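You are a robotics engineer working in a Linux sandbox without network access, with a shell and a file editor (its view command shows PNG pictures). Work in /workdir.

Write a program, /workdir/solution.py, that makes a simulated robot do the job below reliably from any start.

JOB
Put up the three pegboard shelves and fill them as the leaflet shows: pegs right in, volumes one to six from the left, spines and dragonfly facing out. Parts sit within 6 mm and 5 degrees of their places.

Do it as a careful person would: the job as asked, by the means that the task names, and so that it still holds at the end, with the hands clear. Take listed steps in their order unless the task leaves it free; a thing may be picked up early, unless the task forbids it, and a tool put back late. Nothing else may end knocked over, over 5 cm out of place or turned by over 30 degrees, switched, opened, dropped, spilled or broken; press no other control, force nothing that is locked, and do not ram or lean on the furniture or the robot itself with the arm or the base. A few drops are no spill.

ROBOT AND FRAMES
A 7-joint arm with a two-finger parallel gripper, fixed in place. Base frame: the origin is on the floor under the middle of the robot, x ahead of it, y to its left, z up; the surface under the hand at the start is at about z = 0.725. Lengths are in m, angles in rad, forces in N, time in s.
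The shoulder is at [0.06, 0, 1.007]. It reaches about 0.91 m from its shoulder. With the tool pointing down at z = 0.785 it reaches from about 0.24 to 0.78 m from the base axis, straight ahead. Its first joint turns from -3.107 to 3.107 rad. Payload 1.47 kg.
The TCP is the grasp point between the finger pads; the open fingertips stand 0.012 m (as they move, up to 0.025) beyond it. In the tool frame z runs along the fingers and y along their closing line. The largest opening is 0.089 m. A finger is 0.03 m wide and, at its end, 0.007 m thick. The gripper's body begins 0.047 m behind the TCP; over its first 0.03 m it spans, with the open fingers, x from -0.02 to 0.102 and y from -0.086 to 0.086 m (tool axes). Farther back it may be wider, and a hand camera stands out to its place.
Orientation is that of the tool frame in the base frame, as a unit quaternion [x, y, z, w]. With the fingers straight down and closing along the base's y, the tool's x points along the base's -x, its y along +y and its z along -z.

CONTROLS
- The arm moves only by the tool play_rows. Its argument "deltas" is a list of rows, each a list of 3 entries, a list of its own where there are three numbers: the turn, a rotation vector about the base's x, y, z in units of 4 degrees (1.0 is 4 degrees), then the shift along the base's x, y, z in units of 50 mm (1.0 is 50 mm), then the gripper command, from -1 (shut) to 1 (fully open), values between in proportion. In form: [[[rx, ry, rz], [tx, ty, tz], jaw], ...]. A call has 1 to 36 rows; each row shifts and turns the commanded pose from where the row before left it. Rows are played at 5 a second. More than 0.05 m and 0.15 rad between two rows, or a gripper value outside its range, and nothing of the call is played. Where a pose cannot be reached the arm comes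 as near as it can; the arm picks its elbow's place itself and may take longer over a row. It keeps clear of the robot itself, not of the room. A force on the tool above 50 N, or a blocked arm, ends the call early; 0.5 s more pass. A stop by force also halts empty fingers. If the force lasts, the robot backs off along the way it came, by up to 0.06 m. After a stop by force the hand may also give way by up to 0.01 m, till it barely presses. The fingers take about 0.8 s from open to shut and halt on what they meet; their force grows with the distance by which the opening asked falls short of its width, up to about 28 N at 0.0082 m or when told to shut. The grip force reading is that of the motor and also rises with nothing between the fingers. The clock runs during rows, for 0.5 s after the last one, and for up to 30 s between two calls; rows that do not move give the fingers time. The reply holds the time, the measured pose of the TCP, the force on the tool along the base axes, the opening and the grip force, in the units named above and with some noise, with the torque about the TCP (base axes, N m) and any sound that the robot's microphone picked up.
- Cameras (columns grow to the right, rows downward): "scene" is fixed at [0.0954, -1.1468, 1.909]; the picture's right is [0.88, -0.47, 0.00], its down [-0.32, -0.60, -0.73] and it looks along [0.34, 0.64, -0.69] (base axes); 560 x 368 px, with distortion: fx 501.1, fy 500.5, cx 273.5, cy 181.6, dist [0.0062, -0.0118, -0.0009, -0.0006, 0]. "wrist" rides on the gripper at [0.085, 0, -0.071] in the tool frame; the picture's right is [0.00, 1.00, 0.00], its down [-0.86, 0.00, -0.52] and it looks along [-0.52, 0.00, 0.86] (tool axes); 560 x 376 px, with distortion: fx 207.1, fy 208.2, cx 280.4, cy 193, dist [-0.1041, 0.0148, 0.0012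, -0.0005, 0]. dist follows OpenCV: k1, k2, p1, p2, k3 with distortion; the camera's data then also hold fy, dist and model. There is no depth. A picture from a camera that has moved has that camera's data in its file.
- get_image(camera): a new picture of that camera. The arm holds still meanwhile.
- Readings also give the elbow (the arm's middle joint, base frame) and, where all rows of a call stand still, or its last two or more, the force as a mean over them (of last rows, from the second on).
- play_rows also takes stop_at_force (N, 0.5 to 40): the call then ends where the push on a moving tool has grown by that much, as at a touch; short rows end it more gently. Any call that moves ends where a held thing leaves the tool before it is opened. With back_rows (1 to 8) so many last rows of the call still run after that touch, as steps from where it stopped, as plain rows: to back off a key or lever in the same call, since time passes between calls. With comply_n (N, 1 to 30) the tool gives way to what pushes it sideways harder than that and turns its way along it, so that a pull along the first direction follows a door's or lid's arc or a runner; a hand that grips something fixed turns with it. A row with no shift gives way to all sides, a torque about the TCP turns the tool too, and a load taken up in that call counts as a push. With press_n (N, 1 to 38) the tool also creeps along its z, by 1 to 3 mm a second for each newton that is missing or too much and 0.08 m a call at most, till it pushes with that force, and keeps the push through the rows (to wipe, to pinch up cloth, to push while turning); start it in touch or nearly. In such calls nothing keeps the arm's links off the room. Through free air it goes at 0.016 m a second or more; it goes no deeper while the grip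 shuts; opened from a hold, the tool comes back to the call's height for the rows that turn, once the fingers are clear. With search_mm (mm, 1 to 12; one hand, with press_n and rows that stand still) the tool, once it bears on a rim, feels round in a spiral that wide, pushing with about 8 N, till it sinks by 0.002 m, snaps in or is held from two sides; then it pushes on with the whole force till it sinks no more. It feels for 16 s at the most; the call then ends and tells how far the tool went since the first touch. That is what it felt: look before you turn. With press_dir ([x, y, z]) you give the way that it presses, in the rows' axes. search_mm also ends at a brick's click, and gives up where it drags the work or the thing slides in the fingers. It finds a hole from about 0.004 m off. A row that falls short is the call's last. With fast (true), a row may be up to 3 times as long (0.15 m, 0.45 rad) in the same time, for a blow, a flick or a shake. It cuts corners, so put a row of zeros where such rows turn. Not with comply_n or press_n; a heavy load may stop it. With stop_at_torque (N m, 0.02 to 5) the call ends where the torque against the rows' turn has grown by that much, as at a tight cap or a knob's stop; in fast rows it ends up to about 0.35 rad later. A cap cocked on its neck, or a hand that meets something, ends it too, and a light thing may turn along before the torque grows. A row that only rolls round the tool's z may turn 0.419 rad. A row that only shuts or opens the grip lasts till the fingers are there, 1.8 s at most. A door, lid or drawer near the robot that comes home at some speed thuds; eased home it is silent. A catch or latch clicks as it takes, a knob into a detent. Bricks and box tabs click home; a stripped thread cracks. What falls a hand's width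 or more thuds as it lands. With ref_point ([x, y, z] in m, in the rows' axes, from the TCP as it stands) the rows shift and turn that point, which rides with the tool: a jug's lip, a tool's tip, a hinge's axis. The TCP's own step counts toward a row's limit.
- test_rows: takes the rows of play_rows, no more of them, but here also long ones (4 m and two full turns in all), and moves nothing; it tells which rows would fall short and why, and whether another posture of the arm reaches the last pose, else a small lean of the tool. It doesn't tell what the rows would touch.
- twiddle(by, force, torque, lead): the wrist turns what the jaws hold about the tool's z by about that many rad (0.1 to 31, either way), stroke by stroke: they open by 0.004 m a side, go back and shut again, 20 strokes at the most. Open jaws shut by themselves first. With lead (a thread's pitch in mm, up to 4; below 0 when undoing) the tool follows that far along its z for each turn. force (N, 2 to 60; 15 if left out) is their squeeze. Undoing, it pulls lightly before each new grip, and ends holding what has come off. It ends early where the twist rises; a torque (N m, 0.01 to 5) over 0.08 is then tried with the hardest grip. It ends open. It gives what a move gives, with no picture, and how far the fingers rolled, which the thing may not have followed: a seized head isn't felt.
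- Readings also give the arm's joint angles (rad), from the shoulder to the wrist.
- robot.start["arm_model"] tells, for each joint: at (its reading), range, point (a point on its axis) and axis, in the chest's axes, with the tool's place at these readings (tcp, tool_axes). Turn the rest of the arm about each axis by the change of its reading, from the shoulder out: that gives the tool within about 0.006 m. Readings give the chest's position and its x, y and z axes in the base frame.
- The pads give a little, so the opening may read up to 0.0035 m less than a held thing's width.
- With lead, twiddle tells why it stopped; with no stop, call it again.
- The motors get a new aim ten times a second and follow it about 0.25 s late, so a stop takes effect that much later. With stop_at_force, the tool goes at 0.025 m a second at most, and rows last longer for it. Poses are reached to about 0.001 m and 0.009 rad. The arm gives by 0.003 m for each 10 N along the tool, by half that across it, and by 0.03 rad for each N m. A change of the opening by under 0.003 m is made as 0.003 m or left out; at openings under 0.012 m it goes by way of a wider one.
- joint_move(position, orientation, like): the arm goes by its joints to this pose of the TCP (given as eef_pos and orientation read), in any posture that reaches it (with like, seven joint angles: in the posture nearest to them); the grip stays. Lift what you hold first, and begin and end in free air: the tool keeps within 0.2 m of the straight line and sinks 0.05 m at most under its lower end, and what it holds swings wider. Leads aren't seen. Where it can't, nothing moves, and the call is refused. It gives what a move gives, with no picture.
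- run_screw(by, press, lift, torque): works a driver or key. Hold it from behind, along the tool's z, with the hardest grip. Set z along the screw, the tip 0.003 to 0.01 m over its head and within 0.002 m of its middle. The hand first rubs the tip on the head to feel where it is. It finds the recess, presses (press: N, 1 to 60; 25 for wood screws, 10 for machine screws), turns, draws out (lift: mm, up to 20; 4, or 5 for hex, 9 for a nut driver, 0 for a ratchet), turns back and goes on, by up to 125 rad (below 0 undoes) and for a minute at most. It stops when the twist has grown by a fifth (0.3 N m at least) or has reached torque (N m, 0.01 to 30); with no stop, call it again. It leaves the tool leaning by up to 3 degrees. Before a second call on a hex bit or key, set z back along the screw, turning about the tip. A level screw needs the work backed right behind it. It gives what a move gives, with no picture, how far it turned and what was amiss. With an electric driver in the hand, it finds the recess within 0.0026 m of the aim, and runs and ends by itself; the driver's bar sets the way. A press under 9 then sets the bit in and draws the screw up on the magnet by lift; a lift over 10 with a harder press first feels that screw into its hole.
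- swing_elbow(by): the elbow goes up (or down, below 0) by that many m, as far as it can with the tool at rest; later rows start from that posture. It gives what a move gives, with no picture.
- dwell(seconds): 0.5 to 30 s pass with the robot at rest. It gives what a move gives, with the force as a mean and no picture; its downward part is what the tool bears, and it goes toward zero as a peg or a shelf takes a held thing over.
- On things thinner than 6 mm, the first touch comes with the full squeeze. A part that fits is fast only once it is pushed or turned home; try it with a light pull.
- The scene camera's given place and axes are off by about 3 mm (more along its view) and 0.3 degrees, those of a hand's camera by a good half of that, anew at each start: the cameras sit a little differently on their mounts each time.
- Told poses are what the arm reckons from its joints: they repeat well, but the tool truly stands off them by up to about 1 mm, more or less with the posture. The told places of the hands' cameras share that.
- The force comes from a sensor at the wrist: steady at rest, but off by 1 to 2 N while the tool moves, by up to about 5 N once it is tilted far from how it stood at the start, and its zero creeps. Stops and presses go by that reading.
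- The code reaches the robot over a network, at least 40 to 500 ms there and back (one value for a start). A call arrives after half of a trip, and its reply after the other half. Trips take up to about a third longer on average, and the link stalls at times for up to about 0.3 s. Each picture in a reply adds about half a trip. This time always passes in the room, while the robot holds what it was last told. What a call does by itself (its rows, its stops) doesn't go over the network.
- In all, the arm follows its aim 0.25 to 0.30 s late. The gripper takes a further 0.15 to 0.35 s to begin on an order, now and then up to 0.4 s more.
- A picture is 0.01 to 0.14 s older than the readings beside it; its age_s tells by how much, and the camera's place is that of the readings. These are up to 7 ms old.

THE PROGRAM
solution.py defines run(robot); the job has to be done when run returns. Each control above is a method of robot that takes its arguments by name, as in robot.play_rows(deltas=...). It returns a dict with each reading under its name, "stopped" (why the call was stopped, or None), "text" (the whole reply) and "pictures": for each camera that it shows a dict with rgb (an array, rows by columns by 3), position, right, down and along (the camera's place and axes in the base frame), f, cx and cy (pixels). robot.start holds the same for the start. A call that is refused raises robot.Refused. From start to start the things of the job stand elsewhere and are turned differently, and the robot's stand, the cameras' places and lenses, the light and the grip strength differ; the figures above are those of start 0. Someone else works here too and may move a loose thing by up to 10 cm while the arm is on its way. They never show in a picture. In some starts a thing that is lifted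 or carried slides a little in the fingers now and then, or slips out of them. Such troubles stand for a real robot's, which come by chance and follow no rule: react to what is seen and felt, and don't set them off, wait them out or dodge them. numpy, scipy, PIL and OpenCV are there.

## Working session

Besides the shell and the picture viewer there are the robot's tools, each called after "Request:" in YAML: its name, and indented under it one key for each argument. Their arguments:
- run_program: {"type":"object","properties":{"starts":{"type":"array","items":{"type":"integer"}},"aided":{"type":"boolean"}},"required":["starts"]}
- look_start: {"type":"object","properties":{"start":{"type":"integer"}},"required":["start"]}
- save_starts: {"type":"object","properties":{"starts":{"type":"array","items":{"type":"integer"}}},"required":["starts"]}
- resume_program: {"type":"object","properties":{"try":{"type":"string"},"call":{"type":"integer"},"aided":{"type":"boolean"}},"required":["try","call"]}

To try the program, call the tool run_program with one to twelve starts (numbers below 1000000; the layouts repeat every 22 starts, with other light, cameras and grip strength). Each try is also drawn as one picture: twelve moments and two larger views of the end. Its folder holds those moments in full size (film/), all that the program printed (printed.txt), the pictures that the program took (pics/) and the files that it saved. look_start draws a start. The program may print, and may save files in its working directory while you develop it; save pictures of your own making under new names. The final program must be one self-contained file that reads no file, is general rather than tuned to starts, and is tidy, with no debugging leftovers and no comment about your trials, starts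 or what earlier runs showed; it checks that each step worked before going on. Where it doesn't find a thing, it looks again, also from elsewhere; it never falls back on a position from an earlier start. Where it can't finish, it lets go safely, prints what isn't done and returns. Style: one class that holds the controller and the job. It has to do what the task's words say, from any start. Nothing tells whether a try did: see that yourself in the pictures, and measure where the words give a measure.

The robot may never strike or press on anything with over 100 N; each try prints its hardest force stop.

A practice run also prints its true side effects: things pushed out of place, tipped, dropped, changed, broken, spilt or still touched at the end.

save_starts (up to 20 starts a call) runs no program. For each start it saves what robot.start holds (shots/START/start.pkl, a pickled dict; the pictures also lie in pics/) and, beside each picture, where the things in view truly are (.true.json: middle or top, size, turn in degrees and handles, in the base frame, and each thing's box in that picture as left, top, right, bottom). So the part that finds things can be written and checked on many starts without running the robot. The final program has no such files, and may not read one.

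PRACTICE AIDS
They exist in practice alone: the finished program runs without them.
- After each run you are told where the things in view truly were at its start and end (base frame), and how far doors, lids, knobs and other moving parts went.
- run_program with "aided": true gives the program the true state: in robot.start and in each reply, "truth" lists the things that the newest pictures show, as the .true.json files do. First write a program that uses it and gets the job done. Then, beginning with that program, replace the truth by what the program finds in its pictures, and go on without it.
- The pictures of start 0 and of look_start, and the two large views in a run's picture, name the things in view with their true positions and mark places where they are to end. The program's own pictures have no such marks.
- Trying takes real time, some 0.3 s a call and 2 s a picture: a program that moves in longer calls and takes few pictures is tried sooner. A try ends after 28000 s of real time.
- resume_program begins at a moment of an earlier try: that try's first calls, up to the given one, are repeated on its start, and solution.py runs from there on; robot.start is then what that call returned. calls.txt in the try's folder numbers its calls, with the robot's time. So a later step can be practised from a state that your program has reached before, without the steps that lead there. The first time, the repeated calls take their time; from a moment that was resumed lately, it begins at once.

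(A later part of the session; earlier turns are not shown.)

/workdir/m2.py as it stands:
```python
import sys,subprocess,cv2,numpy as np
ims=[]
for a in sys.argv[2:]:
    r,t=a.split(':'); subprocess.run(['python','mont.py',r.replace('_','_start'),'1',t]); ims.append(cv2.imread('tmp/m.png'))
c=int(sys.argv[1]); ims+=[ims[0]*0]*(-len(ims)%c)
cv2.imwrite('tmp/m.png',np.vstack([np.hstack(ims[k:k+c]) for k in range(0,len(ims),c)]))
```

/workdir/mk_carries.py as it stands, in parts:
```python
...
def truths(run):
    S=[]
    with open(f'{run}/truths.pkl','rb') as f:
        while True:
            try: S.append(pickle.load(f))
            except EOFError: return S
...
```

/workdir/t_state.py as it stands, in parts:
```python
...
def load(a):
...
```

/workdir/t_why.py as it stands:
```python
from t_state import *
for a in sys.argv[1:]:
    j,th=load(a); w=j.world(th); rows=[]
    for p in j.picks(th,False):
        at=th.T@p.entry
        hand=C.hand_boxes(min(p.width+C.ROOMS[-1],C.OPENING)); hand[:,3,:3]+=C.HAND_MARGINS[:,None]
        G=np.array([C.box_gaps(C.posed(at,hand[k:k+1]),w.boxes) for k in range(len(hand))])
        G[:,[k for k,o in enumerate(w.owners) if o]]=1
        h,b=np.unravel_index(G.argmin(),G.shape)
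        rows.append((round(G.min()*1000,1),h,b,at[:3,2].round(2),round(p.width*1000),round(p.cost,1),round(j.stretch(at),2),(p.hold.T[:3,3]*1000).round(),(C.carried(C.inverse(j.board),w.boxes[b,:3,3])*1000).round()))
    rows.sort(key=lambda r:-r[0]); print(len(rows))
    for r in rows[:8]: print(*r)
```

View /workdir/tmp/m.png

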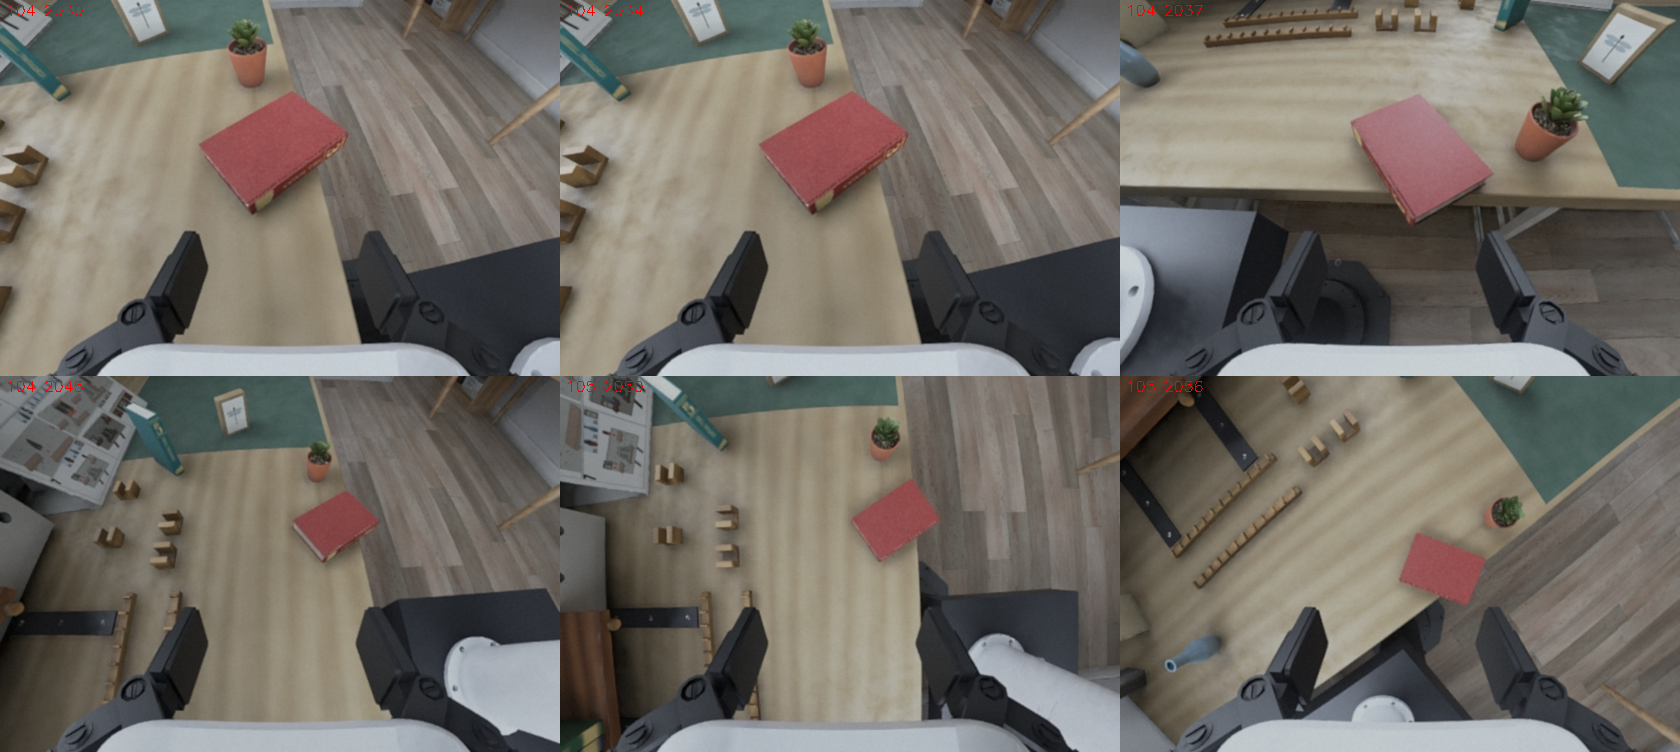

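```bash
cd /workdir
python - <<'E'
import pickle
L=[]
with open('runs/030_start0/truths.pkl','rb') as f:
    while True:
        try: L.append(pickle.load(f))
        except EOFError: break
print([(round(t),[x['centre'] for x in tr if 'red' in x['name']]) for t,w,tr in L if 2056<t<2180])
E
awk '$1+0>=2058 && $1+0<=2140' runs/030_start0/log.txt | sed -E 's/\[[-0-9., ]{32,}\]//' | cut -c1-150 | grep -v "refit" | awk '/sighted/ || /0\.[78][0-9]*\] +F/ || /stopped/' | head -14; cat src/d_search.py | sed -n 1,132p
```

```text
[(2061, [[0.238, -0.275, 0.736]]), (2063, [[0.238, -0.275, 0.736]]), (2080, [[0.238, -0.275, 0.736]]), (2089, [[0.238, -0.275, 0.736]]), (2098, [[0.238, -0.275, 0.736]]), (2100, [[0.238, -0.275, 0.736]]), (2105, [[0.238, -0.275, 0.736]]), (2108, [[0.238, -0.275, 0.736]]), (2110, [[0.238, -0.275, 0.736]]), (2131, [[0.238, -0.275, 0.736]]), (2140, [[0.238, -0.275, 0.736]]), (2150, [[0.238, -0.275, 0.736]]), (2161, [[0.238, -0.275, 0.736]]), (2170, [[0.238, -0.275, 0.736]]), (2174, [[0.238, -0.275, 0.736]]), (2176, [[0.238, -0.275, 0.736]])]
2063.2 sighted [ 0.24  -0.276  0.736] 0.59 0.56
    2074.4 swing like  off 1.21 [0.5363, -0.3661, 0.983] [-1.861, 1.391, 1.422, 2.421, -0.086, -1.04, -0.744] F [-0.2, -0.1, -0.6] w 0.0889 0.0 
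    2094.8 swing like  off 0.04 [0.3407, -0.3665, 1.4972] [-1.016, -0.047, 0.119, 1.988, 0.047, -1.346, -0.799] F [0.7, -1.7, 2.0] w 0.0889 0.0 
2117.8 sighted [ 0.24  -0.276  0.736] 0.56 0.59
    # -------------------------------------------------------- looking for parts

    def plane_views(self, views, area, z, screens, from_z):
        """Each view's picture laid on a level plane, with a weight that is zero where screens show."""
        (x0, y0), (x1, y1) = area
        xs, ys = np.arange(x0, x1, CELL), np.arange(y0, y1, CELL)
        plane = np.stack(np.broadcast_arrays(xs, ys[:, None], z), -1).astype(np.float32)
        outlines = [corners(box) for box in screens]
        for view in views:
            eye = view.T[:3, 3]
            if eye[2] < z + 0.05:
                continue
            pixels = self.project(view, plane).astype(np.float32)
            free = self.in_picture(view, pixels).astype(np.uint8)
            for points in outlines:
                if points[:, 2].max() > from_z and points[:, 2].min() < eye[2] - 0.03:
                    drop = eye[2] - np.clip(points[:, 2:], from_z, eye[2] - 0.03)
                    shadow = (eye[:2] + (points[:, :2] - eye[:2]) * (eye[2] - z) / drop - (x0, y0)) / CELL
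                    cv2.fillConvexPoly(free, cv2.convexHull(shadow.round().astype(np.int32)), 0)
            steep = (eye[2] - z) ** 2 / ((plane - eye) ** 2).sum(2)
            weight = cv2.erode(free, np.ones((3, 3))) * np.clip(steep * 2 - 0.4, 0, 1)
            yield cv2.remap(view.level, pixels, None, cv2.INTER_LINEAR), weight.astype(np.float32)

    @staticmethod
    def summits(score, apart, count):
        """The cells of the highest local maxima."""
        top = (score >= cv2.dilate(score, np.ones((apart, apart)))) & (score > 0.01)
        cells = np.argwhere(top)
        return cells[np.argsort(-score[top])[:count]]

    def rectangle_spots(self, views, area, z, size, screens, count):
        """Places (x, y, yaw of the long side) at which the views agree on a level rectangle."""
        second = fourth = 0j
        total = 0.7
        for level, weight in self.plane_views(views, area, z, screens, z + 0.004):
            gx, gy = (cv2.Scharr(level, cv2.CV_32F, dx, 1 - dx, scale=1 / 32) for dx in (1, 0))
            double = (gx * gx - gy * gy).sum(2) + 2j * (gx * gy).sum(2)
            strength = np.sqrt(np.abs(double))
            double /= strength ** 2 + 1e-9
            weight_here = weight * strength / (strength + 0.04)
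            second, fourth = second + weight_here * double, fourth + weight_here * double ** 2
            total = total + weight
        if np.isscalar(total):
            return []
        pad = int(np.hypot(*size) / CELL / 2) + 2
        second, fourth = (np.pad(sums / total, pad).astype(np.complex64) for sums in (second, fourth))
        rows, columns = total.shape
        yaws = np.arange(0, np.pi, min(5 * DEG, 0.009 / size[0]))
        best, best_yaw = np.zeros(total.shape, np.float32), np.zeros(total.shape)
        for yaw in yaws:
            long = np.array([np.cos(yaw), np.sin(yaw)])
            short = np.array([-long[1], long[0]])
            common, signed = 0.6 * (fourth * np.exp(-4j * yaw)).real, (second * np.exp(-2j * yaw)).real
            score = 0
            for response, along, out, taps, share in ((common - signed, long * size[0], short * size[1], 10, 0.3),
                                                      (common + signed, short * size[1], long * size[0], 3, 0.2)):
                response = cv2.GaussianBlur(response.astype(np.float32), (0, 0), 0.8)
                for side in (-0.5, 0.5):
                    cells = (((np.arange(taps)[:, None] + 0.5) / taps - 0.5) * along + side * out) / CELL + pad
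                    mean = sum(response[j:j + rows, i:i + columns] for i, j in cells.round().astype(int)) / taps
                    score = score + share * np.sqrt(np.maximum(mean, 0))
            best_yaw[score > best] = yaw
            best = np.maximum(best, score)
        return [(area[0][0] + i * CELL, area[0][1] + j * CELL, best_yaw[j, i])
                for j, i in self.summits(best, 11, count)]

    def blob_spots(self, views, area, screens, count):
        """Places at which all views show something darker than the surface round it, or of another tint."""
        found, total = 0.0, 0.3
        for level, weight in self.plane_views(views, area, TABLE + 0.035, screens, 0.0):
            shown = (weight > 0).astype(np.float32)
            odd = level - cv2.blur(level * shown[..., None], (61, 61)) / (cv2.blur(shown, (61, 61))[..., None] + 1e-6)
            tint = np.linalg.norm(odd[..., ::2] - odd[..., 1:2], axis=2)
            found = found + weight * np.clip(tint / 0.15 + np.maximum(-odd.mean(2), 0) / 0.5 - 0.3, 0, 1)
            total = total + weight
        if np.isscalar(total):
            return []
        score = cv2.GaussianBlur(((found / total) ** 2).astype(np.float32), (0, 0), 5)
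        return [(area[0][0] + i * CELL, area[0][1] + j * CELL, 0.0) for j, i in self.summits(score, 15, count)]

    def looks_of(self, kind, T, views, screens):
        """The colour of each of a kind's marked patches; not a number where one is out of sight."""
        looks = {}
        for name, (points, normal) in KINDS[kind].patches.items():
            found = self.colour_of(carried(T, points), None if normal is None else T[:3, :3] @ normal, views, screens)
            looks[name] = np.median(found, axis=0) if len(found) > 2 else np.full(3, np.nan)
        return looks

    def likeness(self, kind, looks):
        """How well the colours suit the kind, from 0 to 1."""
        def above(value, limit):
            return 0.95 if np.isnan(value) else float(np.clip(1 + (value - limit) / 0.15, 0, 1))

        red, green, blue = looks['body']
        if kind == 'book':
            return above(0.25 - (red - blue), 0) * above(0.15 - abs(red - green), 0)
        if kind == 'vase':
            return above(blue - red, 0.12) * above(0.25 - (blue - green), 0) * above(0.45 - (green - red), 0)
        if kind == 'plant':
            return above(looks['leaves'][1] - looks['leaves'][2], 0.15) * above(red - blue, 0.2) * above(
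                looks['leaves'][1] - looks['leaves'][0], -0.05)
        if kind == 'bookend':
            return above(0.3 - abs(red - blue), 0) * above(0.1 - abs(green - (red + blue) / 2), 0)
        if kind == 'frame':
            return above(red - blue, -0.05) * above(0.22 - (red - green), 0)
        return above(red - blue, 0.15)

    def candidates(self, kind, spots, views, screens):
        """Fits a kind at each of the spots; the best come first."""
        shape, found = KINDS[kind], []
        for x, y, yaw in spots:
            middle = np.array([x, y, TABLE + shape.height])
            near = sorted((view for view in views if self.in_picture(view, self.project(view, middle))),
                          key=lambda view: np.linalg.norm(view.T[:3, 3] - middle))[:7]
            rests = [shift(x, y, TABLE + shape.height) @ turn(EZ * (yaw + more)) @ shape.rest for more in shape.yaws]
            if self.likeness(kind, self.looks_of(kind, rests[0], near, screens)) < 0.05:
                continue
            fit = max((self.fit(shape.edges, T, near, screens, self.flat_moves(*shape.slack)) for T in rests),
                      key=lambda fit: fit.score)
            fit.kind, fit.views = kind, near
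            fit.merit = fit.score * self.likeness(kind, self.looks_of(kind, fit.T, near, screens))
            found.append(fit)
        return sorted(found, key=lambda fit: -fit.merit)

    def search(self, kind, views, area, screens, count):
        """Candidates for a kind standing somewhere in the area."""
        shape = KINDS[kind]
        if shape.top is None:
            spots = self.blob_spots(views, area, screens, count)
        else:
            spots = self.rectangle_spots(views, area, TABLE + shape.top[0], shape.top[1:], screens, count)
        return self.candidates(kind, spots, views, screens)
```

```bash
cd /workdir; ls; wc -l src/*.py
```

```text
build.py
dev.py
ev.sh
fuse0.py
kin.py
leaf_stack.py
leaf_stack2.py
lg.sh
lib_explore.py
m2.py
meas1.py
meas2.py
meas3.py
mk_carries.py
mk_grips.py
mk_layouts.py
mk_seeks.py
mont.py
old
pics
plan_all.sh
plan_leaf.py
plan_look.py
plot.py
resume.py
runs
shots
solution.py
src
start0
t_arm.py
t_be.py
t_be2.py
t_cal.py
t_cal2.py
t_dbg.py
t_dbg2.py
t_det.py
t_edge.py
t_faces.py
t_faces2.py
t_fall.py
t_fall.sh
t_furn.py
t_grip.py
t_leg.py
t_pick.py
t_pick2.py
t_pick3.py
t_plan.py
t_push.py
t_seek.py
t_seek.sh
t_seek2.py
t_seekv.py
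t_shove.py
t_stat.py
t_state.py
t_track.py
t_track.sh
t_why.py
tmp
viz.py
x_drop.py
x_flat.py
x_mu.py
x_tq.py
   496 src/a_head.py
   359 src/b_init.py
   201 src/c_vision.py
   132 src/d_search.py
   213 src/d_seek.py
    99 src/e_survey.py
   329 src/f_plan.py
   195 src/f_slide.py
   143 src/g_check.py
   252 src/h_handle.py
   192 src/j_job.py
    39 src/y_dev.py
     5 src/z_tail.py
  2655 total
```

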